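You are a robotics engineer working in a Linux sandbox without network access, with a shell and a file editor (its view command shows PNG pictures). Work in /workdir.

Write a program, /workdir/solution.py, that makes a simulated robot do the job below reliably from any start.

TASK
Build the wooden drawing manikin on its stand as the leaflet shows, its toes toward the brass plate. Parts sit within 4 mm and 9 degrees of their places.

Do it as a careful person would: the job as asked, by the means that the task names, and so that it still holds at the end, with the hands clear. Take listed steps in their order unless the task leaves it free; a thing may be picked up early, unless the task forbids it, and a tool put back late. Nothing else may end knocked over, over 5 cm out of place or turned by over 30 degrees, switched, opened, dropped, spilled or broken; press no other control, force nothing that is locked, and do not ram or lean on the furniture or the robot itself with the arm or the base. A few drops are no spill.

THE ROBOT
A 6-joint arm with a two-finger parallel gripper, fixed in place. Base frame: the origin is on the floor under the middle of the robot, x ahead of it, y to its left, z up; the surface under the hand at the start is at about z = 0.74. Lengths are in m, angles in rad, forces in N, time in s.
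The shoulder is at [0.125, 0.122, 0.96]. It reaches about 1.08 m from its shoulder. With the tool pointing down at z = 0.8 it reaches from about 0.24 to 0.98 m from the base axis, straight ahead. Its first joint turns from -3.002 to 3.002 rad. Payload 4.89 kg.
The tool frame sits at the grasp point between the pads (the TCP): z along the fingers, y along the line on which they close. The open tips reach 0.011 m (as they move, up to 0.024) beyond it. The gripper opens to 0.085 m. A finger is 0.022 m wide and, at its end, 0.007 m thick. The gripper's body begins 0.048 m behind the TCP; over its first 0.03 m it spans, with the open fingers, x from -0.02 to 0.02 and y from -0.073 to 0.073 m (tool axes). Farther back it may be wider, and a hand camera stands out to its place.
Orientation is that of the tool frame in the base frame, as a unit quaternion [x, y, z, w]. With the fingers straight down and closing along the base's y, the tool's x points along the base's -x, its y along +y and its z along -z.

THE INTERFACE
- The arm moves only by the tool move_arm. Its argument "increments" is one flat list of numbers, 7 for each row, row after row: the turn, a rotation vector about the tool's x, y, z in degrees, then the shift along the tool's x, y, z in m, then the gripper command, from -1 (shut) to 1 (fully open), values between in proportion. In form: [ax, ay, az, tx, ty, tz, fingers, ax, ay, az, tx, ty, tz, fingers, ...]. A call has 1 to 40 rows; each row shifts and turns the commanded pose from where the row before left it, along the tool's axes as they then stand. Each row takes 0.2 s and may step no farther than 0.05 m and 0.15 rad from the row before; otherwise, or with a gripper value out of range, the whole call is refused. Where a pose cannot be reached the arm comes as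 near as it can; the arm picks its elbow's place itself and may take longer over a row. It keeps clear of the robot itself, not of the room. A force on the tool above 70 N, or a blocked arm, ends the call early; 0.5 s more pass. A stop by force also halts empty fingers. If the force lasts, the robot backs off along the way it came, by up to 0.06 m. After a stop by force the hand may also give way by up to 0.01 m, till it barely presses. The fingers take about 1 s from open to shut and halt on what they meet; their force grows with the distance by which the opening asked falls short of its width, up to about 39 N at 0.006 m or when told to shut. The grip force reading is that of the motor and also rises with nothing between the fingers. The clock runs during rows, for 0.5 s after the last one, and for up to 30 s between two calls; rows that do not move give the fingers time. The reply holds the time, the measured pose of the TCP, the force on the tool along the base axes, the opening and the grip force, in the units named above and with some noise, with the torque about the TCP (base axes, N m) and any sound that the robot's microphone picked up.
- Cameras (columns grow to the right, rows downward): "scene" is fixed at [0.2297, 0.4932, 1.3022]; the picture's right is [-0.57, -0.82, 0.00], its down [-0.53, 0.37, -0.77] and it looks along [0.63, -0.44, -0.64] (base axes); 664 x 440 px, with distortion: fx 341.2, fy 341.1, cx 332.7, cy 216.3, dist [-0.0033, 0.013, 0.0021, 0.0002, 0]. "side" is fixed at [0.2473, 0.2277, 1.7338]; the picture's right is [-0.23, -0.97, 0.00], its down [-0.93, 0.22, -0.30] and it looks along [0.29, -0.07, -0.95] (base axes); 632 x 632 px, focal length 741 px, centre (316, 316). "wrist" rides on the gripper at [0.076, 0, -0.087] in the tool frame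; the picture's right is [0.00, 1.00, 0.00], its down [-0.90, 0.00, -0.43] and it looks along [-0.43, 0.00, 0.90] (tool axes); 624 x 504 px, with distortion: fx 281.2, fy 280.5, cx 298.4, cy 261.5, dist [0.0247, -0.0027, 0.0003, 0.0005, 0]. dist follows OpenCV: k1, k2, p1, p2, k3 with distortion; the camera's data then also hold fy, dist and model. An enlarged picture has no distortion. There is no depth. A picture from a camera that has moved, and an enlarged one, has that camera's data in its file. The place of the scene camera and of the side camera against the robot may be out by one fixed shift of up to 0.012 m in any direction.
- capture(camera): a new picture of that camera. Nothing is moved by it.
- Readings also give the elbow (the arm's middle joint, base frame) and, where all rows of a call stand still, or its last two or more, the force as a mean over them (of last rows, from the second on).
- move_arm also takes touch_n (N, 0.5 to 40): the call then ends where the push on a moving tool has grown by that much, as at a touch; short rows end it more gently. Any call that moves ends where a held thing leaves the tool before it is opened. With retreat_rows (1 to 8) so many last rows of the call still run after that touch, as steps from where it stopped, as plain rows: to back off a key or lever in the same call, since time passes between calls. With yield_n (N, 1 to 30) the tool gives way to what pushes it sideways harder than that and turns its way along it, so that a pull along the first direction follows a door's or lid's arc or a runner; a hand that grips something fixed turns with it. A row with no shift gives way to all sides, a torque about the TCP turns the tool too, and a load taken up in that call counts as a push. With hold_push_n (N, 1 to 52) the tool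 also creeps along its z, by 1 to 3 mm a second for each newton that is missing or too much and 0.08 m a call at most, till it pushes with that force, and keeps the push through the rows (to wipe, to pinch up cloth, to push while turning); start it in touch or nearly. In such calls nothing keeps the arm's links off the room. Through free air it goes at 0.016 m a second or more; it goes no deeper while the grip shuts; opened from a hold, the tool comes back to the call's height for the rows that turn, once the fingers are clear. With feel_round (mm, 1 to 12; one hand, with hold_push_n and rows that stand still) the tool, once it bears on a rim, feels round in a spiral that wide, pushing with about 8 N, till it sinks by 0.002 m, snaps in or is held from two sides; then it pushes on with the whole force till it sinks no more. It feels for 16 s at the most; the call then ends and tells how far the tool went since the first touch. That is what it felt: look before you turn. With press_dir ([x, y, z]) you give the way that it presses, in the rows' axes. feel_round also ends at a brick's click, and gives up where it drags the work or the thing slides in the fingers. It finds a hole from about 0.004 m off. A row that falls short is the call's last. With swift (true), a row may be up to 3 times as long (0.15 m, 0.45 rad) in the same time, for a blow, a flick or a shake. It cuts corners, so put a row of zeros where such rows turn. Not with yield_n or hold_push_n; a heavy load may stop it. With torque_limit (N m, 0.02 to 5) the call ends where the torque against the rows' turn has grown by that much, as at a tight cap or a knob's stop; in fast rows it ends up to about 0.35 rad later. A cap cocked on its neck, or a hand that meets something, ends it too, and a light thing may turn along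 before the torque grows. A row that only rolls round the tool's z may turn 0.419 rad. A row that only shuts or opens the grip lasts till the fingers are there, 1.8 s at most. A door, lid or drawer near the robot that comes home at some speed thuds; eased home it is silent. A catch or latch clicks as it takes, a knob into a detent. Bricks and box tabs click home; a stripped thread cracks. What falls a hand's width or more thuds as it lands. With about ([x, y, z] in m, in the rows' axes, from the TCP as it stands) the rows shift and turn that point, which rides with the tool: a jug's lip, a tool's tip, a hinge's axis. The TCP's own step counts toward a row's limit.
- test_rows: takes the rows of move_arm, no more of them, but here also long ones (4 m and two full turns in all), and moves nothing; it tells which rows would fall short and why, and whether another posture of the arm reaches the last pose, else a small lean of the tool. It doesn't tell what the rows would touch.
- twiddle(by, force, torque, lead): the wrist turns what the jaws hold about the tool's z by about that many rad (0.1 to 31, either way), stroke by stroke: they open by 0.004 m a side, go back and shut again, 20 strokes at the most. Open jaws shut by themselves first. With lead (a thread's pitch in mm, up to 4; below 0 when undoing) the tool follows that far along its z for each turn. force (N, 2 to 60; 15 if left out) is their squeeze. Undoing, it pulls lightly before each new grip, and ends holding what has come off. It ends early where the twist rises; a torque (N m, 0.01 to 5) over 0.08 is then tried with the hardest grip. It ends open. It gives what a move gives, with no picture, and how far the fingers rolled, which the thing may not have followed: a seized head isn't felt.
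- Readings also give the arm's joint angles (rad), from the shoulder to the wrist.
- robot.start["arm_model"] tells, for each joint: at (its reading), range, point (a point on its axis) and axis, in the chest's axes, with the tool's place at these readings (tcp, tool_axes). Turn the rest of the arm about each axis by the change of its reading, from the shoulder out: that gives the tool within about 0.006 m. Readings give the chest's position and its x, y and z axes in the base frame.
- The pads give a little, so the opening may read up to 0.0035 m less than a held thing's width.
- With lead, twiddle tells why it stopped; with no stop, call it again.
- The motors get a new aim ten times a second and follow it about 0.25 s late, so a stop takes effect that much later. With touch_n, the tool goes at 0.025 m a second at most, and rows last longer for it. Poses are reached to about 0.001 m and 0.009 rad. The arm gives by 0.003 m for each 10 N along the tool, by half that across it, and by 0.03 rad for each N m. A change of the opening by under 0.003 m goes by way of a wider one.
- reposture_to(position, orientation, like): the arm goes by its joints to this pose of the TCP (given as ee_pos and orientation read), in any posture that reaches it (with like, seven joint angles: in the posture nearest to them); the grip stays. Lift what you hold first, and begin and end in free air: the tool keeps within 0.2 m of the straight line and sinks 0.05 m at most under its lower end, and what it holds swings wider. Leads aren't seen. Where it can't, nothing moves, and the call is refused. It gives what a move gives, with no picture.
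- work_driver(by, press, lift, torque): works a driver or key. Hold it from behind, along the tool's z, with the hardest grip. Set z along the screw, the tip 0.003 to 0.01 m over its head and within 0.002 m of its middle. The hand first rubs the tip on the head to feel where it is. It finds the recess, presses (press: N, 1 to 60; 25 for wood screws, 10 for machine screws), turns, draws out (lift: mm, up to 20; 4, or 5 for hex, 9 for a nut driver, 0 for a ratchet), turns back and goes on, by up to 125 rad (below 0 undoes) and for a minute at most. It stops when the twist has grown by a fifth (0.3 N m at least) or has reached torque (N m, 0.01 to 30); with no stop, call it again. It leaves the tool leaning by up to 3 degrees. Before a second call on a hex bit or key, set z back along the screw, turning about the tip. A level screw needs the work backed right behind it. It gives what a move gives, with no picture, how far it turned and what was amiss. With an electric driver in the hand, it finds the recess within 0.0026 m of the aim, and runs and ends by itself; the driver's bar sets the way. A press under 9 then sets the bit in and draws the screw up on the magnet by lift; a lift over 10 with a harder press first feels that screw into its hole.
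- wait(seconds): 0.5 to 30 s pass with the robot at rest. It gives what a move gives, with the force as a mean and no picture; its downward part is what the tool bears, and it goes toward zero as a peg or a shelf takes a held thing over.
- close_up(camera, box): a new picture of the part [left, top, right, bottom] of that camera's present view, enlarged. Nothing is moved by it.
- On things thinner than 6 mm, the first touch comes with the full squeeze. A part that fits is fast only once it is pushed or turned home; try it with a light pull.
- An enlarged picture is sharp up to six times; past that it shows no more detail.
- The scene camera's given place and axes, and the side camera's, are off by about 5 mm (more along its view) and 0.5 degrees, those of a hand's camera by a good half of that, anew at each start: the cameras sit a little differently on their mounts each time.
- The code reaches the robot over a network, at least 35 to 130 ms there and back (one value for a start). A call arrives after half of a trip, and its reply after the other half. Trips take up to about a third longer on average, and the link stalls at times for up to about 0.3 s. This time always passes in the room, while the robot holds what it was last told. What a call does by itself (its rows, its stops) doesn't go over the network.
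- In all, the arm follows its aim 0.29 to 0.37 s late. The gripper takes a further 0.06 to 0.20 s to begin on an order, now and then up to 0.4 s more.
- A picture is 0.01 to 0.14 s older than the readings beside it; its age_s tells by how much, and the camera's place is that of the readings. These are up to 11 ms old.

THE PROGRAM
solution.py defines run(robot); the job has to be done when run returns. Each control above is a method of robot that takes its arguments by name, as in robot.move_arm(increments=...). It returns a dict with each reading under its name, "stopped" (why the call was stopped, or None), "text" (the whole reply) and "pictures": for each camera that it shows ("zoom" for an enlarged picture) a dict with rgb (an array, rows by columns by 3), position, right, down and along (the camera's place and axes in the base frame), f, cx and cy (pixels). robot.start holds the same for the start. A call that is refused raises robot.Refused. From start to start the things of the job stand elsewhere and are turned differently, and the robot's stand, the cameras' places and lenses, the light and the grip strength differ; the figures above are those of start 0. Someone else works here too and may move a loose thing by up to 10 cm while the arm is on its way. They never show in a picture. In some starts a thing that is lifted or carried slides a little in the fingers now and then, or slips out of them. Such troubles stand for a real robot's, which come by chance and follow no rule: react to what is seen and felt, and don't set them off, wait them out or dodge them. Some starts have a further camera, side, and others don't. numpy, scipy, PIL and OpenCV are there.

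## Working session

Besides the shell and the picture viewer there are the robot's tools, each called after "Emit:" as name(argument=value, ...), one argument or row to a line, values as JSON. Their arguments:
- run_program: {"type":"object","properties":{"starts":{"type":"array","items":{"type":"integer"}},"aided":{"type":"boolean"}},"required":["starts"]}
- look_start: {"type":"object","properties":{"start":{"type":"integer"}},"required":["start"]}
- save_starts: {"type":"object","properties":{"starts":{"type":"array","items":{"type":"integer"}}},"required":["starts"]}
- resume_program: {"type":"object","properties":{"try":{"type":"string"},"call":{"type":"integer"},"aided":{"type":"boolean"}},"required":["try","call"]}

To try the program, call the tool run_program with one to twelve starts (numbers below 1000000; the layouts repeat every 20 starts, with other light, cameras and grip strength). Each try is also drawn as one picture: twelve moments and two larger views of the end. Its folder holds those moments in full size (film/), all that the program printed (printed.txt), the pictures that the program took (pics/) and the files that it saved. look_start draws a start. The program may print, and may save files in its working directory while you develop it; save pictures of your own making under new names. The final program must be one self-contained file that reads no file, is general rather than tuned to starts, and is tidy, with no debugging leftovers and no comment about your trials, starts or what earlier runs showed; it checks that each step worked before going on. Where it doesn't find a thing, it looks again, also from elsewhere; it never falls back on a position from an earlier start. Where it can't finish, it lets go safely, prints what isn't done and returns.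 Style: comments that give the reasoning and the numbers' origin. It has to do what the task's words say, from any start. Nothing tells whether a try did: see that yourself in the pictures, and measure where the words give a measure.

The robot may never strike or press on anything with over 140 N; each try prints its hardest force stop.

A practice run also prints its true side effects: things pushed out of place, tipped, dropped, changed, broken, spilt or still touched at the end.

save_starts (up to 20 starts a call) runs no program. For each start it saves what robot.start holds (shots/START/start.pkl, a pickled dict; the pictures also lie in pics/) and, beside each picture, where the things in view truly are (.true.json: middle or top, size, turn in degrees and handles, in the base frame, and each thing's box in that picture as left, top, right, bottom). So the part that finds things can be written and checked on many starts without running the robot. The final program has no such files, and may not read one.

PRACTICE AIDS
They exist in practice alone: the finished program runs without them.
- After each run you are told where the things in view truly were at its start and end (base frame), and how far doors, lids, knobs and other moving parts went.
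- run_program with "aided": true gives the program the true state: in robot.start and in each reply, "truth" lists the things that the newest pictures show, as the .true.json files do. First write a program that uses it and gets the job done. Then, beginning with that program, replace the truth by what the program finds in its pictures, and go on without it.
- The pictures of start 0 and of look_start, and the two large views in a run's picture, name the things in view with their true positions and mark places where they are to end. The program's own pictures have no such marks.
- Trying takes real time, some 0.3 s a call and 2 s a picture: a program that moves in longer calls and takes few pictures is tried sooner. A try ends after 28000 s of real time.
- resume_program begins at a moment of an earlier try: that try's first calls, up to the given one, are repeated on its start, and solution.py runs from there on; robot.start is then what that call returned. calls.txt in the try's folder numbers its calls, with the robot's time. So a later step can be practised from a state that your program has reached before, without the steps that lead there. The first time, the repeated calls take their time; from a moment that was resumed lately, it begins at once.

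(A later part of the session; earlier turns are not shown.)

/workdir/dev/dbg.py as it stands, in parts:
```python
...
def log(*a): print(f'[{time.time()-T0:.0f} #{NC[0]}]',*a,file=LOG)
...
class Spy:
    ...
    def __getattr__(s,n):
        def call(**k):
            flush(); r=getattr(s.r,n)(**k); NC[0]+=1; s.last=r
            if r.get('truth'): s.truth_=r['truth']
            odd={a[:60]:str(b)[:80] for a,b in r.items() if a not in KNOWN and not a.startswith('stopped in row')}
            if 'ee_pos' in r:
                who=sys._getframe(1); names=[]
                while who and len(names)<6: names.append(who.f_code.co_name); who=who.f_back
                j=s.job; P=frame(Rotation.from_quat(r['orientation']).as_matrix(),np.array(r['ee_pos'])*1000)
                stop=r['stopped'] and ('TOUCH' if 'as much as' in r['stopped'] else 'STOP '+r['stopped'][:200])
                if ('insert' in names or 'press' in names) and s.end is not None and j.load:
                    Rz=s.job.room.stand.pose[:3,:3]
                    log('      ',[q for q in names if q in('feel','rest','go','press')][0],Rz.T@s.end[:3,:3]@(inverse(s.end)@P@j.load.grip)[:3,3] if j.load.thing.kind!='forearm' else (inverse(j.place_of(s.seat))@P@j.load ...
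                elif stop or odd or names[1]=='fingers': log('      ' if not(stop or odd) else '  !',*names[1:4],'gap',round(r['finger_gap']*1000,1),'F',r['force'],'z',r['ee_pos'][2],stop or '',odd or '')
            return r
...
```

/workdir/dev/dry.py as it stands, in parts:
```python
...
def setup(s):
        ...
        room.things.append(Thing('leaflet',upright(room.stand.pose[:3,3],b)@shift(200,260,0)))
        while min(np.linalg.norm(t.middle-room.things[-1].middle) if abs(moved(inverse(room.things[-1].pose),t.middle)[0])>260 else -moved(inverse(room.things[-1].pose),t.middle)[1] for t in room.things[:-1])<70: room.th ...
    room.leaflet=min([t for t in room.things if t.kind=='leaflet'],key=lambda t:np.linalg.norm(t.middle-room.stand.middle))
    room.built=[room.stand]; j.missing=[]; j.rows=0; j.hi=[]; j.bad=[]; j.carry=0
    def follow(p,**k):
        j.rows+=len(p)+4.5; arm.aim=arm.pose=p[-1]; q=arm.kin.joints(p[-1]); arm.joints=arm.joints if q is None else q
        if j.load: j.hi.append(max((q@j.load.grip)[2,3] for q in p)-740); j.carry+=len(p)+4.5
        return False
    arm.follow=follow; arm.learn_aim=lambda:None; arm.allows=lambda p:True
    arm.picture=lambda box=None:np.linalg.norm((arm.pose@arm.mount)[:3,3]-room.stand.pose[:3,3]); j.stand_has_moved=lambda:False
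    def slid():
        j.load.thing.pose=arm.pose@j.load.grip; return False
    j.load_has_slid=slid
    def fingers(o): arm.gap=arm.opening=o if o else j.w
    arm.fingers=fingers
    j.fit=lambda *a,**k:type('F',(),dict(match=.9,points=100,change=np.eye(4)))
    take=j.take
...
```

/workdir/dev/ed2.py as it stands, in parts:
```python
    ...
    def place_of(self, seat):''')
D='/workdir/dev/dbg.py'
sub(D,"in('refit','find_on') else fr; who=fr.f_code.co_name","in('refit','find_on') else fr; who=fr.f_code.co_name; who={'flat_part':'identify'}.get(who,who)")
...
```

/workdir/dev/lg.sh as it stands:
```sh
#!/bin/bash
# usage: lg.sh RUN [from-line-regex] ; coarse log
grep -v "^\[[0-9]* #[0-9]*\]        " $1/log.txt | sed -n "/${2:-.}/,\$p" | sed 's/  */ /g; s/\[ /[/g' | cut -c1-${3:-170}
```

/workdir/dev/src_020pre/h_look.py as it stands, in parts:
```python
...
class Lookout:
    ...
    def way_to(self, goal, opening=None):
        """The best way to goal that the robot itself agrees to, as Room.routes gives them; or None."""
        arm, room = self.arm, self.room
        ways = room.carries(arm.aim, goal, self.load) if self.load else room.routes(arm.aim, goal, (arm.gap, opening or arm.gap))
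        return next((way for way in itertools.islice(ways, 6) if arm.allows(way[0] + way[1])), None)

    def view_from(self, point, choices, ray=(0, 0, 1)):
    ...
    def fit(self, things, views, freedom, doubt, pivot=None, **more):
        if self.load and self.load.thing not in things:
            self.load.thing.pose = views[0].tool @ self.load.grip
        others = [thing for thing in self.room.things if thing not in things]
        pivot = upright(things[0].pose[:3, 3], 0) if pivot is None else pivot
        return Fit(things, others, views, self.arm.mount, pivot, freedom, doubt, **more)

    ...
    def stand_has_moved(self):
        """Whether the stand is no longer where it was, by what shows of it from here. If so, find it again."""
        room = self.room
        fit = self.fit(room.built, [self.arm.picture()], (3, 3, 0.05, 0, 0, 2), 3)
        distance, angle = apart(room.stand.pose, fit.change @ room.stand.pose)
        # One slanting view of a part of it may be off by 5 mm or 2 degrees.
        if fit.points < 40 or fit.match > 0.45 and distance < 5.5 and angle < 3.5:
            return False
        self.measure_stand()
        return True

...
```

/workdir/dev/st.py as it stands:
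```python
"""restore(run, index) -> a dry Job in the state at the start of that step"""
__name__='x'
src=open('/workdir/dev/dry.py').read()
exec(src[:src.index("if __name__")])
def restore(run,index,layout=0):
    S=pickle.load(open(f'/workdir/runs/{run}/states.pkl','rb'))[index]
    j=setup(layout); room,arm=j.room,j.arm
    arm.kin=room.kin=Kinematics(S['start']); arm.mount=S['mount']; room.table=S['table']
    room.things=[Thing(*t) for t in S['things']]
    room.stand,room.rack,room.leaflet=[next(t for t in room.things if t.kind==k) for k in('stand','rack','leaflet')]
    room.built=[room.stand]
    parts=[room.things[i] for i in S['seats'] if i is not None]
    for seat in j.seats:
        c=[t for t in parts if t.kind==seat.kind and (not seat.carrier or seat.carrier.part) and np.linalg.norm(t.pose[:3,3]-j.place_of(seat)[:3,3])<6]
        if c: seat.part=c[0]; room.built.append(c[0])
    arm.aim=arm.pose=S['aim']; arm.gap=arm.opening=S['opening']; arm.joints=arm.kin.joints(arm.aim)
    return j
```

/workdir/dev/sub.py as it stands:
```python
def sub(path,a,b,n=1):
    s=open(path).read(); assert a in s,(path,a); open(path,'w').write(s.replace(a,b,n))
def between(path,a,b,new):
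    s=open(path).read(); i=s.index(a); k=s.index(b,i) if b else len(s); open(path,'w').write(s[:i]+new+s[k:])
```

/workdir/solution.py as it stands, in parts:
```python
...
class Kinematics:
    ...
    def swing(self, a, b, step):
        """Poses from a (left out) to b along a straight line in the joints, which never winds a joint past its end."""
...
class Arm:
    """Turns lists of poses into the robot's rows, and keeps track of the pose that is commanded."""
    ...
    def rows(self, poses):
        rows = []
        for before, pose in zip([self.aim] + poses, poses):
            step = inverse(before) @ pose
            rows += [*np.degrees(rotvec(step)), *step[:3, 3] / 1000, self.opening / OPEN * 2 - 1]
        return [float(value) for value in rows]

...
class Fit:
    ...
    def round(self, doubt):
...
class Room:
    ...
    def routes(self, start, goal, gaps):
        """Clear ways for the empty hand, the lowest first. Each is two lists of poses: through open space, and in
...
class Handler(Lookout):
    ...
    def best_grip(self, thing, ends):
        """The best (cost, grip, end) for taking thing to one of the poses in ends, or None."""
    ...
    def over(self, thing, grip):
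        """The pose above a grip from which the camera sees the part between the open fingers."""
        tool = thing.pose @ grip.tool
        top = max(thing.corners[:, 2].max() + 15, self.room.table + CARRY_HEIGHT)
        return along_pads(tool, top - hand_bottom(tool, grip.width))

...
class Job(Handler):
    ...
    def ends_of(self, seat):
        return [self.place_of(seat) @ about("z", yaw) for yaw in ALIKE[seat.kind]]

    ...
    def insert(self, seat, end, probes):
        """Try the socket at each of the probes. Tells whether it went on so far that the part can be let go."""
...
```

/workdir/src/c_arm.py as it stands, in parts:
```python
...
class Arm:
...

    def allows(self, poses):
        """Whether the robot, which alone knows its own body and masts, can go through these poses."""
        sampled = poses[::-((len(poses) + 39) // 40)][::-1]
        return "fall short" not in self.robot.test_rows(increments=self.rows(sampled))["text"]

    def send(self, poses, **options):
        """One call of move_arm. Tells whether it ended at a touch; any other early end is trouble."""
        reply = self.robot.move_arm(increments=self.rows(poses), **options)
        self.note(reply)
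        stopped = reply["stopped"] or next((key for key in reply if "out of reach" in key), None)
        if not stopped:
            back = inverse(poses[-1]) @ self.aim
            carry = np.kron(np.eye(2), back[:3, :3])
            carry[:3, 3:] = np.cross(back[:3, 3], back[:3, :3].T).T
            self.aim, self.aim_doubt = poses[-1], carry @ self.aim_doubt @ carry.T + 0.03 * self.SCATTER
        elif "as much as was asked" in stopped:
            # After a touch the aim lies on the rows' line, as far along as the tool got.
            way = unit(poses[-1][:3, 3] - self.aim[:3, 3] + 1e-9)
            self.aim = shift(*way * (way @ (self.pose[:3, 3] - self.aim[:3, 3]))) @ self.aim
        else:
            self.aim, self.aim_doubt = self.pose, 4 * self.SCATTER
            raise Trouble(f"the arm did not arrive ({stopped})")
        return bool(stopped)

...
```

```bash
cd /workdir; dev/lg.sh runs/021_start201 . 130 | sed -n '1,/===== foot/p' | grep -v "LEANING\|leaning_part\|fit[0-9]* identify" | awk '/-> none/{n++; if(n>14) next} {print}' | head -70; grep -c "> none" runs/021_start201/log.txt; ls runs/021_start201/pics | head -30 | tr '\n' ' '
```

```text
[33 #17] fit1 find_leaflet leaflet [-16.45 10.08 0. 0. 0. 0.37] match 1.00 worst 0.99 544 T? [0.13 -2.02 4.66 -0.34 -0.11 -0.08] o
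[33 #17] scene stand [477.68 -326.94 856.5 ] -126 leaflet [569.77 -774.89] -138 rack [798.53 -343.69 746. ] cast [1. 1. 1.]
[33 #17] MEASURE STAND
[69 #40] fit2 turn_stand stand [0.48 -0.44 -0. 0. 0. -1.88] match 0.72 worst 0.58 813 of [0.72 0.71 0.71 0.48 0.5 0.48 0.44 0.44 0
[69 #40] fit3 measure_stand stand [-0.16 -0.28 -0.32 0. 0. 0.21] match 0.87 worst 0.75 3389 T [-0.2 0.2 -0.2] [-0.17 -1.23 3.78 -0
[69 #40] stand [480.18 -331.16 856.18] -127.7 table 739.68
[69 #40] scan [799. -344.] 0 missing 14
[78 #44] fit4 scan rack [3.4 -3.16 0. 0. 0. -0.18] match 0.88 worst 0.86 228 T?
[95 #56] identify [881. -364.] 0.87 -> shin [870.4 -357. 785.7] -1 lean 0
[99 #59] identify [822. -387.] 0.86 -> thigh [814.7 -379.2 786.7] 3 lean 0
[103 #62] identify [762. -410.] 0.89 -> thigh [758.8 -401.4 786.7] 9 lean 0
[106 #65] identify [852. -295.] 0.86 -> forearm [844.6 -291.9 784.2] 22 lean 0
[109 #68] identify [793. -318.] 0.89 -> forearm [788.8 -314.1 784.2] 22 lean 0
[113 #71] identify [652. -433.] 0.96 -> pelvis [650.6 -440.6 753.7] 91 lean 0
[117 #74] identify [735. -344.] 0.93 -> shin [733. -336.4 785.7] 3 lean 0
[122 #77] identify [506. -490.] 0.97 -> chest [509.2 -487.3 773.2] 51 lean 0
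[128 #80] identify [784. -154.] 0.91 -> foot [787.3 -151.9 749.7] 30 lean 0
[128 #80] scan [514. -399.] 0 missing 5
[144 #93] identify [378. -528.] 0.94 -> upper arm [372.7 -537. 752. ] -122 lean 0
[150 #96] identify [270. -570.] 0.92 -> waist ball [263. -577.2 748.7] 73 lean 0
[156 #99] identify [315. -461.] 0.94 -> upper arm [307.2 -466.4 752. ] -126 lean 0
[156 #99] identify [311. -424.] 0.94 -> none
[156 #99] identify [550. -281.] 0.94 -> none
[167 #105] identify [644. -106.] 0.00 -> none
[167 #105] scan [313. -579.] 0 missing 2
[173 #109] scan [249. -448.] 0 missing 2
[183 #120] identify [187. -596.] 0.00 -> none
[183 #120] identify [299. -426.] 0.00 -> none
[391 #414] identify [2. -459.] 0.00 -> none
[391 #414] identify [524. -408.] 0.00 -> none
[391 #414] identify [557. -329.] 0.00 -> none
[391 #414] identify [313. -414.] 0.00 -> none
[398 #417] identify [358. -285.] 0.92 -> head [358.5 -282.7 759.7] 6 lean 0
[398 #417] scan [458. -261.] 0 missing 1
[407 #425] identify [307. -417.] 0.92 -> none
[407 #425] identify [421. -245.] 0.92 -> none
[419 #431] identify [405. -220.] 0.00 -> none
[429 #434] identify [637. -69.] 0.91 -> foot [644.5 -64.7 749.7] 111 lean 0
[448 #434] ===== foot
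13
000_scene.json 000_scene.png 000_side.json 000_side.png 000_wrist.json 000_wrist.png 003_zoom.json 003_zoom.png 006_zoom.json 006_zoom.png 009_zoom.json 009_zoom.png 011_zoom.json 011_zoom.png 014_zoom.json 014_zoom.png 016_zoom.json 016_zoom.png 019_zoom.json 019_zoom.png 021_zoom.json 021_zoom.png 025_zoom.json 025_zoom.png 029_zoom.json 029_zoom.png 030_zoom.json 030_zoom.png 033_zoom.json 033_zoom.png 
```

```bash
cd /workdir; sed -n '121,415p' runs/021_start201/calls.txt | awk '{print $4}' | uniq -c | head; python3 - <<'E'
import glob,cv2,numpy as np,json
fs=sorted(glob.glob('/workdir/runs/021_start201/pics/*_zoom.png'))
sel=[f for f in fs if 100<=int(f.split('/')[-1][:3])<=125]
print([f.split('/')[-1][:3] for f in sel])
ims=[cv2.resize(cv2.imread(f),(468,378)) for f in sel[:16]]
while len(ims)%4: ims.append(0*ims[0])
cv2.imwrite('/workdir/pics/a.png',np.vstack([np.hstack(ims[i:i+4]) for i in range(0,len(ims),4)]))
E
```

```text
    145 test_rows
      1 move_arm
      1 close_up
    145 test_rows
      1 move_arm
      1 close_up
      1 test_rows
['100', '101', '102', '103', '104', '105', '106', '109', '113', '116', '120', '123']
```

View /workdir/pics/a.png

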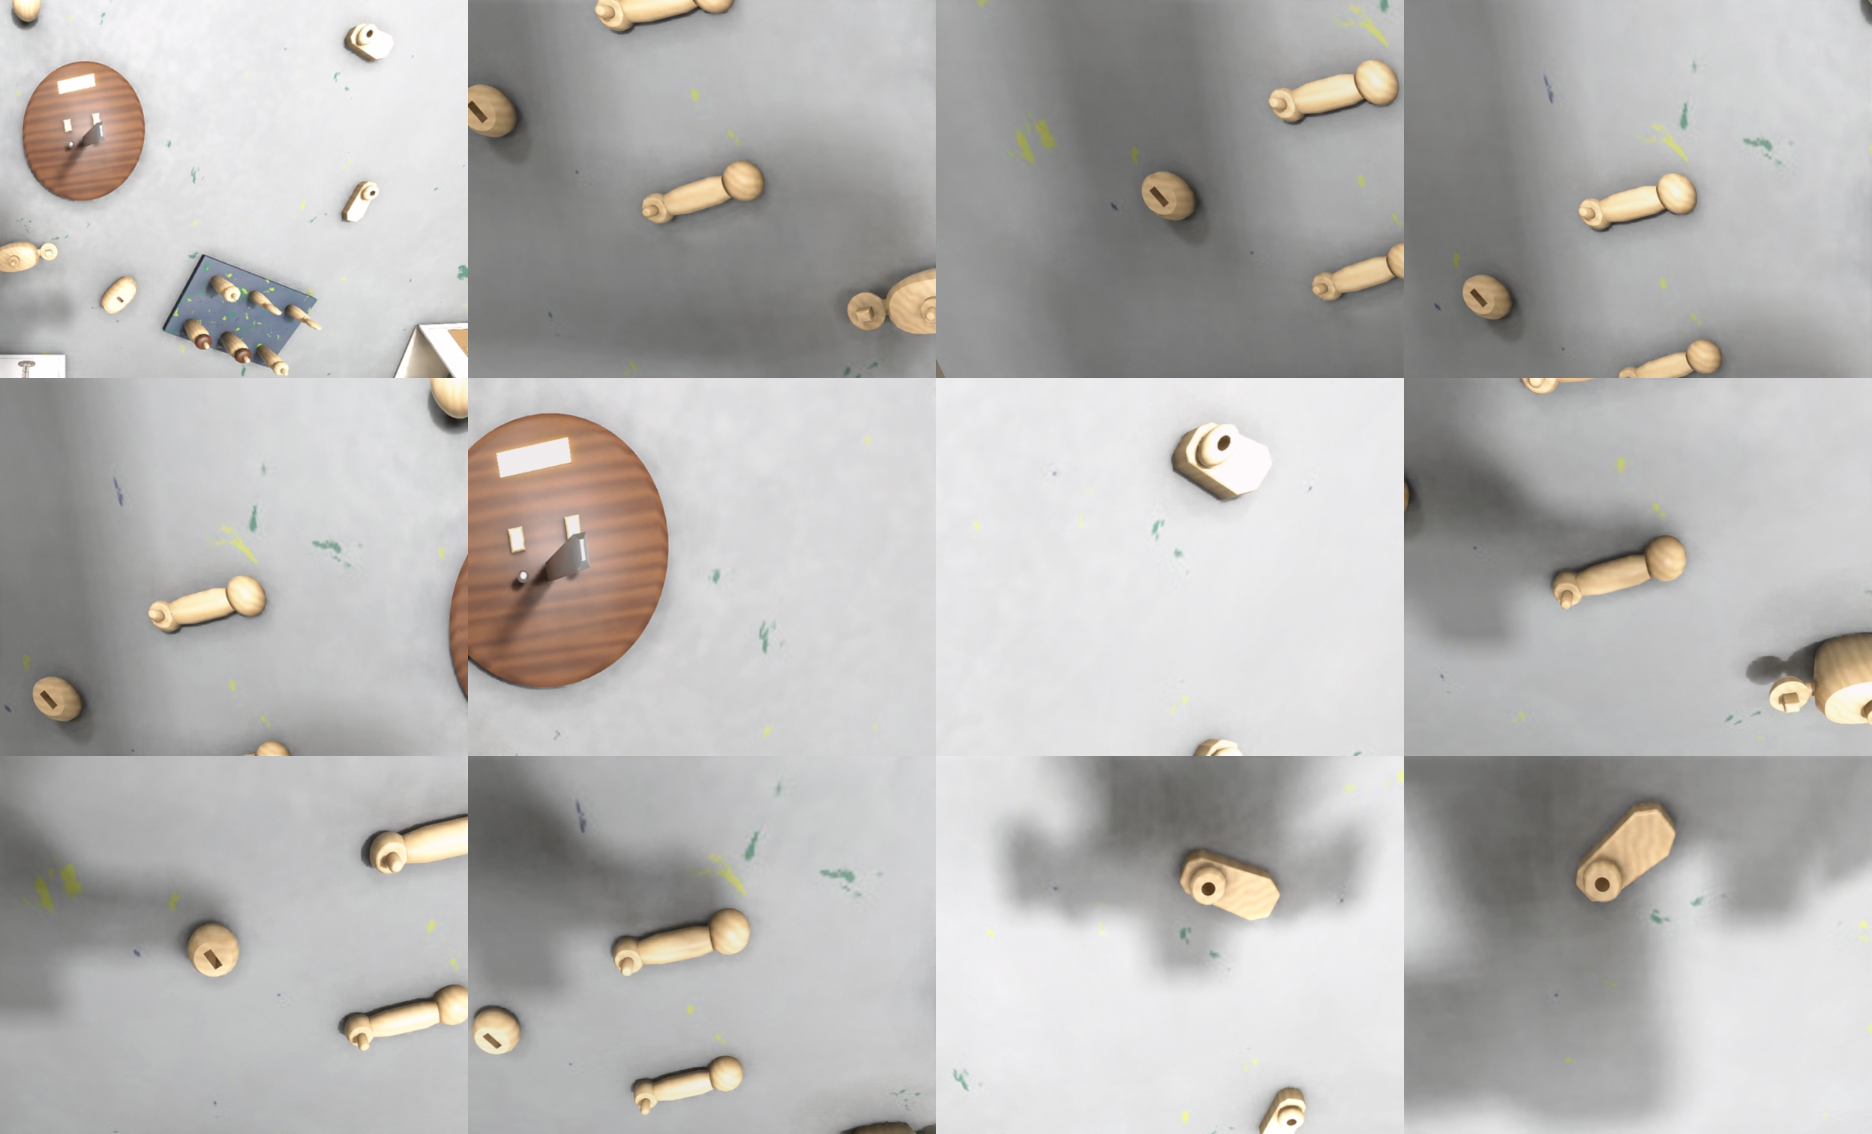

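```bash
cd /workdir; cat > /tmp/v.py <<'E'
exec(open('dev/st.py').read())
j=restore('021_start109',5,9); room,arm=j.room,j.arm
seat=[s for s in j.seats if not s.part][0]
t=[t for t in j.loose if t.kind=='thigh'][0]
c,g,e=j.best_grip(t,j.ends_of(seat)); goal=j.over(t,g)
W=[[arm.aim]+w[0]+w[1] for w in itertools.islice(room.routes(arm.aim,goal,(arm.gap,g.width+9)),12)]
open('/tmp/exp.py','w').write("W=%r\n"%[[p.tolist() for p in w] for w in W]+'''
def run(robot):
    arm=Arm(robot)
    for k,w in enumerate(W):
        w=[np.array(p) for p in w]; w=[p for p,q in zip(w,[np.eye(4)]+w) if not np.allclose(p,q)]
        P=arm.kin.swing(arm.aim,w[0],120)+w[1:]
        t=robot.test_rows(increments=arm.rows(P[:40]))['text']
        if k in(0,1,5,8,11): print(k,len(P),len(P)-len(w),t[:600],np.round([p[:3,3] for p in w[:6]]).tolist())
''')
E
python3 /tmp/v.py; cat src/[a-y]_*.py /tmp/exp.py > solution.py
```

```text
(no output)
```

Emit:
run_program(
  starts=[109],
  aided=true,
)

```text
start 109: the program ran to its end; ended at 1 s after 12 calls; force stops 0; side effects: none; picture: runs/022_start109/film.png
truly, at the start (base frame, m): manikin stand middle [0.386, 0.114, 0.856], turned 150.0 degrees; manikin foot middle [0.408, 0.298, 0.75], turned 130.0 degrees; manikin foot middle [0.667, 0.429, 0.75], turned 123.0 degrees; manikin shin middle [0.64, 0.182, 0.786], turned -80.0 degrees; manikin shin middle [0.687, 0.313, 0.786], turned -80.0 degrees; manikin thigh middle [0.697, 0.254, 0.787], turned -80.0 degrees; manikin thigh middle [0.708, 0.195, 0.787], turned -80.0 degrees; manikin pelvis middle [0.625, -0.21, 0.754], turned 97.0 degrees; manikin waist ball middle [0.581, 0.057, 0.749], turned -31.0 degrees; manikin chest middle [0.504, -0.143, 0.773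], turned -93.0 degrees; manikin head middle [0.587, -0.071, 0.76], turned 144.0 degrees; manikin upper arm middle [0.412, -0.038, 0.752], turned -93.0 degrees; manikin forearm middle [0.618, 0.3, 0.784], turned -80.0 degrees; manikin upper arm middle [0.432, -0.135, 0.752], turned -61.0 degrees; manikin forearm middle [0.629, 0.241, 0.784], turned -80.0 degrees; peg board middle [0.663, 0.248, 0.749], turned -80.0 degrees
truly, at the end (base frame, m): manikin stand middle [0.386, 0.114, 0.856], turned 150.0 degrees; manikin foot middle [0.408, 0.298, 0.75], turned 130.0 degrees; manikin foot middle [0.667, 0.429, 0.75], turned 123.0 degrees; manikin shin middle [0.64, 0.182, 0.786], turned -80.0 degrees; manikin shin middle [0.687, 0.313, 0.786], turned -80.0 degrees; manikin thigh middle [0.697, 0.254, 0.787], turned -80.0 degrees; manikin thigh middle [0.708, 0.195, 0.787], turned -80.0 degrees; manikin pelvis middle [0.625, -0.21, 0.754], turned 97.0 degrees; manikin waist ball middle [0.581, 0.057, 0.749], turned -31.0 degrees; manikin chest middle [0.504, -0.143, 0.773], turned -93.0 degrees; manikin head middle [0.587, -0.071, 0.76], turned 144.0 degrees; manikin upper arm middle [0.412, -0.038, 0.752], turned -93.0 degrees; manikin forearm middle [0.618, 0.3, 0.784], turned -80.0 degrees; manikin upper arm middle [0.432, -0.135, 0.752], turned -61.0 degrees; manikin forearm middle [0.629, 0.241, 0.784], turned -80.0 degrees; peg board middle [0.663, 0.248, 0.749], turned -80.0 degrees
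0 28 5 would fall short: row 10, 11 (row 10: the arm would meet the robot's body; short by 0.025 m and 0.0 rad; another posture of the arm reaches the last pose) [[366.0, 119.0, 940.0], [366.0, 119.0, 968.0], [334.0, 137.0, 968.0], [302.0, 156.0, 968.0], [269.0, 175.0, 968.0], [237.0, 194.0, 968.0]]
1 31 5 would fall short: row 10, 11 (row 10: the arm would meet the robot's body; short by 0.025 m and 0.0 rad; another posture of the arm reaches the last pose) [[366.0, 119.0, 940.0], [366.0, 119.0, 968.0], [334.0, 137.0, 968.0], [302.0, 156.0, 968.0], [269.0, 175.0, 968.0], [237.0, 194.0, 968.0]]
5 31 5 would fall short: row 11 (row 11: the arm would meet the robot's body; short by 0.037 m and 0.0 rad; another posture of the arm reaches the last pose) [[366.0, 119.0, 940.0], [366.0, 119.0, 972.0], [366.0, 119.0, 1003.0], [332.0, 139.0, 1003.0], [297.0, 159.0, 1003.0], [263.0, 179.0, 1003.0]]
8 27 5 every row is in reach [[366.0, 119.0, 940.0], [366.0, 119.0, 973.0], [366.0, 119.0, 1006.0], [366.0, 119.0, 1038.0], [392.0, 124.0, 1056.0], [418.0, 130.0, 1072.0]]
11 31 5 every row is in reach [[366.0, 119.0, 940.0], [341.0, 134.0, 940.0], [315.0, 149.0, 940.0], [315.0, 149.0, 973.0], [315.0, 149.0, 1006.0], [315.0, 149.0, 1038.0]]
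```

```bash
cd /workdir; cat > /tmp/e.py <<'E'
import sys; sys.path.insert(0,'dev')
from sub import *
between('src/c_arm.py',"    def allows(self, poses):","    def send(",'''    def objections(self, poses):
        """Ask the robot, which alone knows its own body and masts: would it fall short of any pose; and of the last?"""
        sampled = poses[::-((len(poses) + 39) // 40)][::-1]
        text = self.robot.test_rows(increments=self.rows(sampled))["text"]
        return "fall short" in text, f" {len(sampled)} (" in text

''')
sub('src/h_look.py',"""        return next((way for way in itertools.islice(ways, 6) if arm.allows(way[0] + way[1])), None)
""","""        for across, inward in itertools.islice(ways, 24):
            anywhere, at_goal = arm.objections(across + inward)
            if not anywhere:
                return across, inward
            if at_goal:
                break
        return None
""")
sub('src/h_look.py',"""        # One slanting view of a part of it may be off by 5 mm or 2 degrees.
        if fit.points < 40 or fit.match > 0.45 and distance < 5.5 and angle < 3.5:
""","""        # One slanting view may be off by 5 mm or 3 degrees, and by more if it shows only a short piece of the edge.
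        if fit.points < 40 or fit.match > 0.45 and (fit.points < 100 or distance < 5.5 and angle < 3.5):
""")
sub('dev/dry.py',"arm.allows=lambda p:True","arm.objections=lambda p:(False,False)")
sub('dev/dbg.py',"            if r.get('truth'): s.truth_=r['truth']\n","            if r.get('truth'): s.truth_=r['truth']\n            if n=='test_rows' and 'short' in r['text']: log('       refused',len(k['increments'])//7,r['text'][:150])\n")
E
python3 /tmp/e.py; grep -n "allows" src/*.py; cat src/[a-y]_*.py dev/dbg.py dev/exp1.py > solution.py; python3 -c "import solution"
```

```text
src/f_plan.py:305:    """The cost of little room: 2 mm is the least that the arm's error allows, 12 mm is as good as free."""
src/i_hand.py:214:        """Put the part on the table in the most upright way that its grip allows; else just as it hangs.
```

Emit:
run_program(
  starts=[215,210,218,207,211,212],
  aided=true,
)

```text
start 215: the program ran to its end; ended at 947 s after 544 calls; force stops 0; side effects: none; picture: runs/023_start215/film.png
truly, at the start (base frame, m): manikin stand middle [0.504, -0.382, 0.856], turned -121.0 degrees; manikin foot middle [0.592, -0.223, 0.75], turned 102.0 degrees; manikin foot middle [0.503, -0.143, 0.75], turned 6.0 degrees; manikin shin middle [0.647, -0.304, 0.786], turned -135.0 degrees; manikin shin middle [0.781, -0.269, 0.786], turned -135.0 degrees; manikin thigh middle [0.738, -0.311, 0.787], turned -135.0 degrees; manikin thigh middle [0.696, -0.354, 0.787], turned -135.0 degrees; manikin pelvis middle [0.427, -0.238, 0.754], turned -138.0 degrees; manikin waist ball middle [0.428, -0.531, 0.749], turned 119.0 degrees; manikin chest middle [0.375, -0.447, 0.773], turned 144.0 degrees; manikin head middle [0.336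, -0.57, 0.76], turned -44.0 degrees; manikin upper arm middle [0.364, -0.295, 0.752], turned -145.0 degrees; manikin forearm middle [0.732, -0.219, 0.784], turned -135.0 degrees; manikin upper arm middle [0.229, -0.411, 0.752], turned -144.0 degrees; manikin forearm middle [0.689, -0.262, 0.784], turned -135.0 degrees; peg board middle [0.714, -0.286, 0.749], turned -135.0 degrees
truly, at the end (base frame, m): manikin stand middle [0.504, -0.382, 0.856], turned -121.0 degrees; manikin foot middle [0.491, -0.393, 0.77], turned -121.0 degrees; manikin foot middle [0.507, -0.365, 0.77], turned -120.0 degrees; manikin shin middle [0.501, -0.399, 0.814], turned -73.0 degrees; manikin shin middle [0.517, -0.371, 0.814], turned -110.0 degrees; manikin thigh middle [0.517, -0.371, 0.873], turned -85.0 degrees; manikin thigh middle [0.501, -0.399, 0.873], turned -146.0 degrees; manikin pelvis middle [0.509, -0.385, 0.912], turned -121.0 degrees; manikin waist ball middle [0.509, -0.385, 0.935], turned 59.0 degrees; manikin chest middle [0.509, -0.385, 0.977], turned -121.0 degrees; manikin head middle [0.509, -0.385, 1.02], turned -27.0 degrees; manikin upper arm middle [0.475, -0.443, 0.989], turned -121.0 degrees; manikin forearm middle [0.558, -0.302, 1.022], turned -123.0 degrees; manikin upper arm middle [0.543, -0.327, 0.989], turned 59.0 degrees; manikin forearm middle [0.46, -0.468, 1.022], turned -122.0 degrees

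start 210: the program ran to its end; ended at 1233 s after 779 calls; force stops 0; side effects: none; picture: runs/023_start210/film.png
truly, at the start (base frame, m): manikin stand middle [0.578, -0.27, 0.856], turned -71.0 degrees; manikin foot middle [0.618, -0.415, 0.75], turned -8.0 degrees; manikin foot middle [0.91, -0.291, 0.75], turned -85.0 degrees; manikin shin middle [0.735, -0.203, 0.786], turned -111.0 degrees; manikin shin middle [0.844, -0.117, 0.786], turned -111.0 degrees; manikin thigh middle [0.822, -0.172, 0.787], turned -111.0 degrees; manikin thigh middle [0.801, -0.228, 0.787], turned -111.0 degrees; manikin pelvis middle [0.47, -0.63, 0.754], turned 53.0 degrees; manikin waist ball middle [0.345, -0.587, 0.749], turned -55.0 degrees; manikin chest middle [0.544, -0.474, 0.773], turned -100.0 degrees; manikin head middle [0.288, -0.489, 0.76], turned -123.0 degrees; manikin upper arm middle [0.419, -0.329, 0.752], turned -170.0 degrees; manikin forearm middle [0.779, -0.091, 0.784], turned -111.0 degrees; manikin upper arm middle [0.448, -0.553, 0.752], turned -159.0 degrees; manikin forearm middle [0.757, -0.147, 0.784], turned -111.0 degrees; peg board middle [0.79, -0.16, 0.749], turned -111.0 degrees
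truly, at the end (base frame, m): manikin stand middle [0.578, -0.27, 0.856], turned -71.0 degrees; manikin foot middle [0.578, -0.287, 0.77], turned -71.0 degrees; manikin foot middle [0.567, -0.257, 0.77], turned -71.0 degrees; manikin shin middle [0.589, -0.283, 0.814], turned 1.0 degrees; manikin shin middle [0.578, -0.253, 0.814], turned -121.0 degrees; manikin thigh middle [0.589, -0.284, 0.873], turned -98.0 degrees; manikin thigh middle [0.578, -0.253, 0.873], turned 81.0 degrees; manikin pelvis middle [0.583, -0.269, 0.912], turned 109.0 degrees; manikin waist ball middle [0.583, -0.268, 0.935], turned -71.0 degrees; manikin chest middle [0.583, -0.269, 0.977], turned -71.0 degrees; manikin head middle [0.583, -0.268, 1.02], turned -58.0 degrees; manikin upper arm middle [0.561, -0.205, 0.989], turned 109.0 degrees; manikin forearm middle [0.615, -0.359, 1.022], turned -69.0 degrees; manikin upper arm middle [0.606, -0.332, 0.989], turned -71.0 degrees; manikin forearm middle [0.551, -0.177, 1.022], turned -67.0 degrees
Trying again: the foot has slid too far in the fingers.
Trying again: the foot has slid too far in the fingers.
Trying again: the foot has slid too far in the fingers.
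Trying again: the arm did not arrive (stopped in row 7: the held thing left the tool; the commanded pose is now the measured one).
Trying again: the thigh slipped out of the fingers.

start 218: the program ran to its end; ended at 977 s after 580 calls; force stops 0; side effects: none; picture: runs/023_start218/film.png
truly, at the start (base frame, m): manikin stand middle [0.517, -0.39, 0.856], turned -126.0 degrees; manikin foot middle [0.479, -0.184, 0.75], turned 32.0 degrees; manikin foot middle [0.568, -0.147, 0.75], turned -176.0 degrees; manikin shin middle [0.665, -0.314, 0.786], turned -109.0 degrees; manikin shin middle [0.77, -0.223, 0.786], turned -109.0 degrees; manikin thigh middle [0.75, -0.28, 0.787], turned -109.0 degrees; manikin thigh middle [0.731, -0.336, 0.787], turned -109.0 degrees; manikin pelvis middle [0.312, -0.561, 0.754], turned -21.0 degrees; manikin waist ball middle [0.411, -0.201, 0.749], turned 59.0 degrees; manikin chest middle [0.45, -0.552, 0.773], turned 61.0 degrees; manikin head middle [0.409, -0.31, 0.76], turned 10.0 degrees; manikin upper arm middle [0.317, -0.371, 0.752], turned -133.0 degrees; manikin forearm middle [0.703, -0.2, 0.784], turned -109.0 degrees; manikin upper arm middle [0.222, -0.36, 0.752], turned -134.0 degrees; manikin forearm middle [0.684, -0.257, 0.784], turned -109.0 degrees; leaflet middle [0.605, -0.669, 0.873], turned -135.0 degrees
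truly, at the end (base frame, m): manikin stand middle [0.517, -0.39, 0.856], turned -126.0 degrees; manikin foot middle [0.522, -0.374, 0.77], turned -125.0 degrees; manikin foot middle [0.503, -0.4, 0.77], turned -126.0 degrees; manikin shin middle [0.513, -0.407, 0.814], turned -128.0 degrees; manikin shin middle [0.532, -0.381, 0.814], turned -115.0 degrees; manikin thigh middle [0.532, -0.381, 0.873], turned -93.0 degrees; manikin thigh middle [0.513, -0.407, 0.873], turned -124.0 degrees; manikin pelvis middle [0.522, -0.394, 0.912], turned 55.0 degrees; manikin waist ball middle [0.522, -0.394, 0.935], turned 55.0 degrees; manikin chest middle [0.522, -0.394, 0.977], turned 55.0 degrees; manikin head middle [0.522, -0.393, 1.02], turned 47.0 degrees; manikin upper arm middle [0.483, -0.449, 0.989], turned -125.0 degrees; manikin forearm middle [0.466, -0.472, 1.022], turned -126.0 degrees; manikin upper arm middle [0.561, -0.339, 0.989], turned 55.0 degrees; manikin forearm middle [0.578, -0.315, 1.022], turned -127.0 degrees

start 207: the program ran to its end; ended at 1511 s after 842 calls; force stops 0; side effects: none; picture: runs/023_start207/film.png
truly, at the start (base frame, m): manikin stand middle [0.529, -0.237, 0.856], turned -61.0 degrees; manikin foot middle [0.871, -0.213, 0.75], turned 172.0 degrees; manikin foot middle [0.575, 0.066, 0.75], turned 74.0 degrees; manikin shin middle [0.587, -0.088, 0.786], turned -144.0 degrees; manikin shin middle [0.725, -0.074, 0.786], turned -144.0 degrees; manikin thigh middle [0.677, -0.109, 0.787], turned -144.0 degrees; manikin thigh middle [0.629, -0.145, 0.787], turned -144.0 degrees; manikin pelvis middle [0.443, -0.122, 0.754], turned -73.0 degrees; manikin waist ball middle [0.371, -0.204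, 0.749], turned 15.0 degrees; manikin chest middle [0.305, -0.511, 0.773], turned 156.0 degrees; manikin head middle [0.441, -0.443, 0.76], turned 36.0 degrees; manikin upper arm middle [0.416, -0.322, 0.752], turned -145.0 degrees; manikin forearm middle [0.684, -0.017, 0.784], turned -144.0 degrees; manikin upper arm middle [0.27, -0.235, 0.752], turned -102.0 degrees; manikin forearm middle [0.636, -0.053, 0.784], turned -144.0 degrees; leaflet middle [0.601, -0.578, 0.873], turned -130.0 degrees
truly, at the end (base frame, m): manikin stand middle [0.529, -0.236, 0.856], turned -61.0 degrees; manikin foot middle [0.517, -0.225, 0.77], turned -61.0 degrees; manikin foot middle [0.532, -0.253, 0.77], turned -61.0 degrees; manikin shin middle [0.542, -0.248, 0.814], turned -135.0 degrees; manikin shin middle [0.527, -0.219, 0.814], turned -111.0 degrees; manikin thigh middle [0.542, -0.247, 0.873], turned 144.0 degrees; manikin thigh middle [0.527, -0.219, 0.873], turned -156.0 degrees; manikin pelvis middle [0.535, -0.233, 0.912], turned -61.0 degrees; manikin waist ball middle [0.535, -0.233, 0.935], turned -61.0 degrees; manikin chest middle [0.534, -0.234, 0.977], turned 119.0 degrees; manikin head middle [0.535, -0.233, 1.02], turned 48.0 degrees; manikin upper arm middle [0.567, -0.292, 0.989], turned -61.0 degrees; manikin forearm middle [0.581, -0.318, 1.022], turned 119.0 degrees; manikin upper arm middle [0.502, -0.175, 0.989], turned 119.0 degrees; manikin forearm middle [0.572, -0.152, 0.746], turned 21.0 degrees; peg board middle [0.656, -0.081, 0.749], turned -144.0 degrees
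Trying again: the forearm is not home.
Trying again: the arm did not arrive (stopped in row 30: the held thing left the tool; the commanded pose is now the measured one).
Trying again: the forearm slipped out of the fingers.
Trying again: the forearm can't be gripped as it seems to lie.
Trying again: the forearm can't be gripped as it seems to lie.
Trying again: the forearm can't be gripped as it seems to lie.
Trying again: the forearm can't be gripped as it seems to lie.
Trying again: the forearm can't be gripped as it seems to lie.
Trying again: the forearm can't be gripped as it seems to lie.
Trying again: the forearm can't be gripped as it seems to lie.
Trying again: the forearm can't be gripped as it seems to lie.
Trying again: the forearm can't be gripped as it seems to lie.
Trying again: the forearm can't be gripped as it seems to lie.
Trying again: the forearm can't be gripped as it seems to lie.
Trying again: the forearm can't be gripped as it seems to lie.
Trying again: the forearm can't be gripped as it seems to lie.
Trying again: the forearm can't be gripped as it seems to lie.
Trying again: the forearm can't be gripped as it seems to lie.
Trying again: the forearm can't be gripped as it seems to lie.
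Trying again: the forearm can't be gripped as it seems to lie.
Trying again: the forearm can't be gripped as it seems to lie.
Trying again: the forearm can't be gripped as it seems to lie.
Trying again: the forearm can't be gripped as it seems to lie.
Trying again: the forearm can't be gripped as it seems to lie.
stopped trying again has not helped

start 211: the program ran to its end; ended at 1057 s after 662 calls; force stops 0; side effects: none; picture: runs/023_start211/film.png
truly, at the start (base frame, m): manikin stand middle [0.591, -0.281, 0.856], turned 107.0 degrees; manikin foot middle [0.739, -0.406, 0.75], turned 112.0 degrees; manikin foot middle [0.603, -0.024, 0.75], turned 172.0 degrees; manikin shin middle [0.757, -0.155, 0.786], turned -147.0 degrees; manikin shin middle [0.896, -0.149, 0.786], turned -147.0 degrees; manikin thigh middle [0.846, -0.181, 0.787], turned -147.0 degrees; manikin thigh middle [0.795, -0.214, 0.787], turned -147.0 degrees; manikin pelvis middle [0.403, -0.252, 0.754], turned -18.0 degrees; manikin waist ball middle [0.549, -0.434, 0.749], turned 38.0 degrees; manikin chest middle [0.669, -0.389, 0.773], turned -132.0 degrees; manikin head middle [0.67, -0.481, 0.76], turned -33.0 degrees; manikin upper arm middle [0.445, -0.373, 0.752], turned -117.0 degrees; manikin forearm middle [0.858, -0.09, 0.784], turned -147.0 degrees; manikin upper arm middle [0.362, -0.353, 0.752], turned -100.0 degrees; manikin forearm middle [0.808, -0.122, 0.784], turned -147.0 degrees
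truly, at the end (base frame, m): manikin stand middle [0.59, -0.281, 0.856], turned 107.0 degrees; manikin foot middle [0.591, -0.264, 0.77], turned 107.0 degrees; manikin foot middle [0.6, -0.295, 0.77], turned 107.0 degrees; manikin shin middle [0.589, -0.298, 0.814], turned -130.0 degrees; manikin shin middle [0.58, -0.267, 0.814], turned -128.0 degrees; manikin thigh middle [0.589, -0.298, 0.873], turned -142.0 degrees; manikin thigh middle [0.58, -0.267, 0.873], turned 64.0 degrees; manikin pelvis middle [0.584, -0.283, 0.912], turned -73.0 degrees; manikin waist ball middle [0.584, -0.283, 0.935], turned 107.0 degrees; manikin chest middle [0.585, -0.283, 0.977], turned -73.0 degrees; manikin head middle [0.584, -0.283, 1.02], turned 9.0 degrees; manikin upper arm middle [0.604, -0.347, 0.989], turned -73.0 degrees; manikin forearm middle [0.613, -0.375, 1.022], turned 106.0 degrees; manikin upper arm middle [0.564, -0.219, 0.989], turned 108.0 degrees; manikin forearm middle [0.556, -0.191, 1.022], turned -75.0 degrees

start 212: the program ran to its end; ended at 979 s after 587 calls; force stops 0; side effects: none; picture: runs/023_start212/film.png
truly, at the start (base frame, m): manikin stand middle [0.599, -0.181, 0.856], turned -39.0 degrees; manikin foot middle [0.804, 0.063, 0.75], turned 172.0 degrees; manikin foot middle [0.558, -0.031, 0.75], turned -139.0 degrees; manikin shin middle [0.745, -0.099, 0.786], turned -142.0 degrees; manikin shin middle [0.883, -0.08, 0.786], turned -142.0 degrees; manikin thigh middle [0.836, -0.117, 0.787], turned -142.0 degrees; manikin thigh middle [0.788, -0.154, 0.787], turned -142.0 degrees; manikin pelvis middle [0.544, -0.335, 0.754], turned -144.0 degrees; manikin waist ball middle [0.684, -0.361,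 0.749], turned 159.0 degrees; manikin chest middle [0.404, -0.604, 0.773], turned 2.0 degrees; manikin head middle [0.446, -0.429, 0.76], turned 8.0 degrees; manikin upper arm middle [0.475, -0.255, 0.752], turned -103.0 degrees; manikin forearm middle [0.84, -0.025, 0.784], turned -142.0 degrees; manikin upper arm middle [0.292, -0.258, 0.752], turned -129.0 degrees; manikin forearm middle [0.793, -0.062, 0.784], turned -142.0 degrees; peg board middle [0.814, -0.09, 0.749], turned -142.0 degrees
truly, at the end (base frame, m): manikin stand middle [0.599, -0.181, 0.856], turned -40.0 degrees; manikin foot middle [0.583, -0.175, 0.77], turned -39.0 degrees; manikin foot middle [0.607, -0.195, 0.77], turned -40.0 degrees; manikin shin middle [0.615, -0.186, 0.814], turned 47.0 degrees; manikin shin middle [0.59, -0.166, 0.814], turned -86.0 degrees; manikin thigh middle [0.59, -0.166, 0.873], turned 108.0 degrees; manikin thigh middle [0.615, -0.187, 0.873], turned -84.0 degrees; manikin pelvis middle [0.602, -0.176, 0.912], turned -39.0 degrees; manikin waist ball middle [0.603, -0.176, 0.935], turned 141.0 degrees; manikin chest middle [0.603, -0.176, 0.977], turned -39.0 degrees; manikin head middle [0.603, -0.176, 1.02], turned 33.0 degrees; manikin upper arm middle [0.551, -0.133, 0.989], turned 141.0 degrees; manikin forearm middle [0.528, -0.115, 1.022], turned 141.0 degrees; manikin upper arm middle [0.655, -0.218, 0.989], turned -39.0 degrees; manikin forearm middle [0.678, -0.236, 1.022], turned 139.0 degrees
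```

```bash
cd /workdir; ls; wc -l src/*.py; cat dev/lg.sh; ls runs | tail -12
```

```text
__pycache__
ba0.py
dev
lib0.py
log.txt
pics
runs
sheet.py
shots
solution.py
src
start0
t1.py
tr.py
   110 src/a_base.py
    72 src/b_kin.py
   119 src/c_arm.py
   213 src/d_shapes.py
   310 src/e_fit.py
   307 src/f_plan.py
   222 src/g_find.py
   370 src/h_look.py
   226 src/i_hand.py
   332 src/j_job.py
    11 src/z_run.py
  2292 total
#!/bin/bash
# usage: lg.sh RUN [from-line-regex] ; coarse log
grep -v "^\[[0-9]* #[0-9]*\]        " $1/log.txt | sed -n "/${2:-.}/,\$p" | sed 's/  */ /g; s/\[ /[/g' | cut -c1-${3:-170}
021_start201
021_start208
021_start210
021_start214
021_start215
022_start109
023_start207
023_start210
023_start211
023_start212
023_start215
023_start218
```

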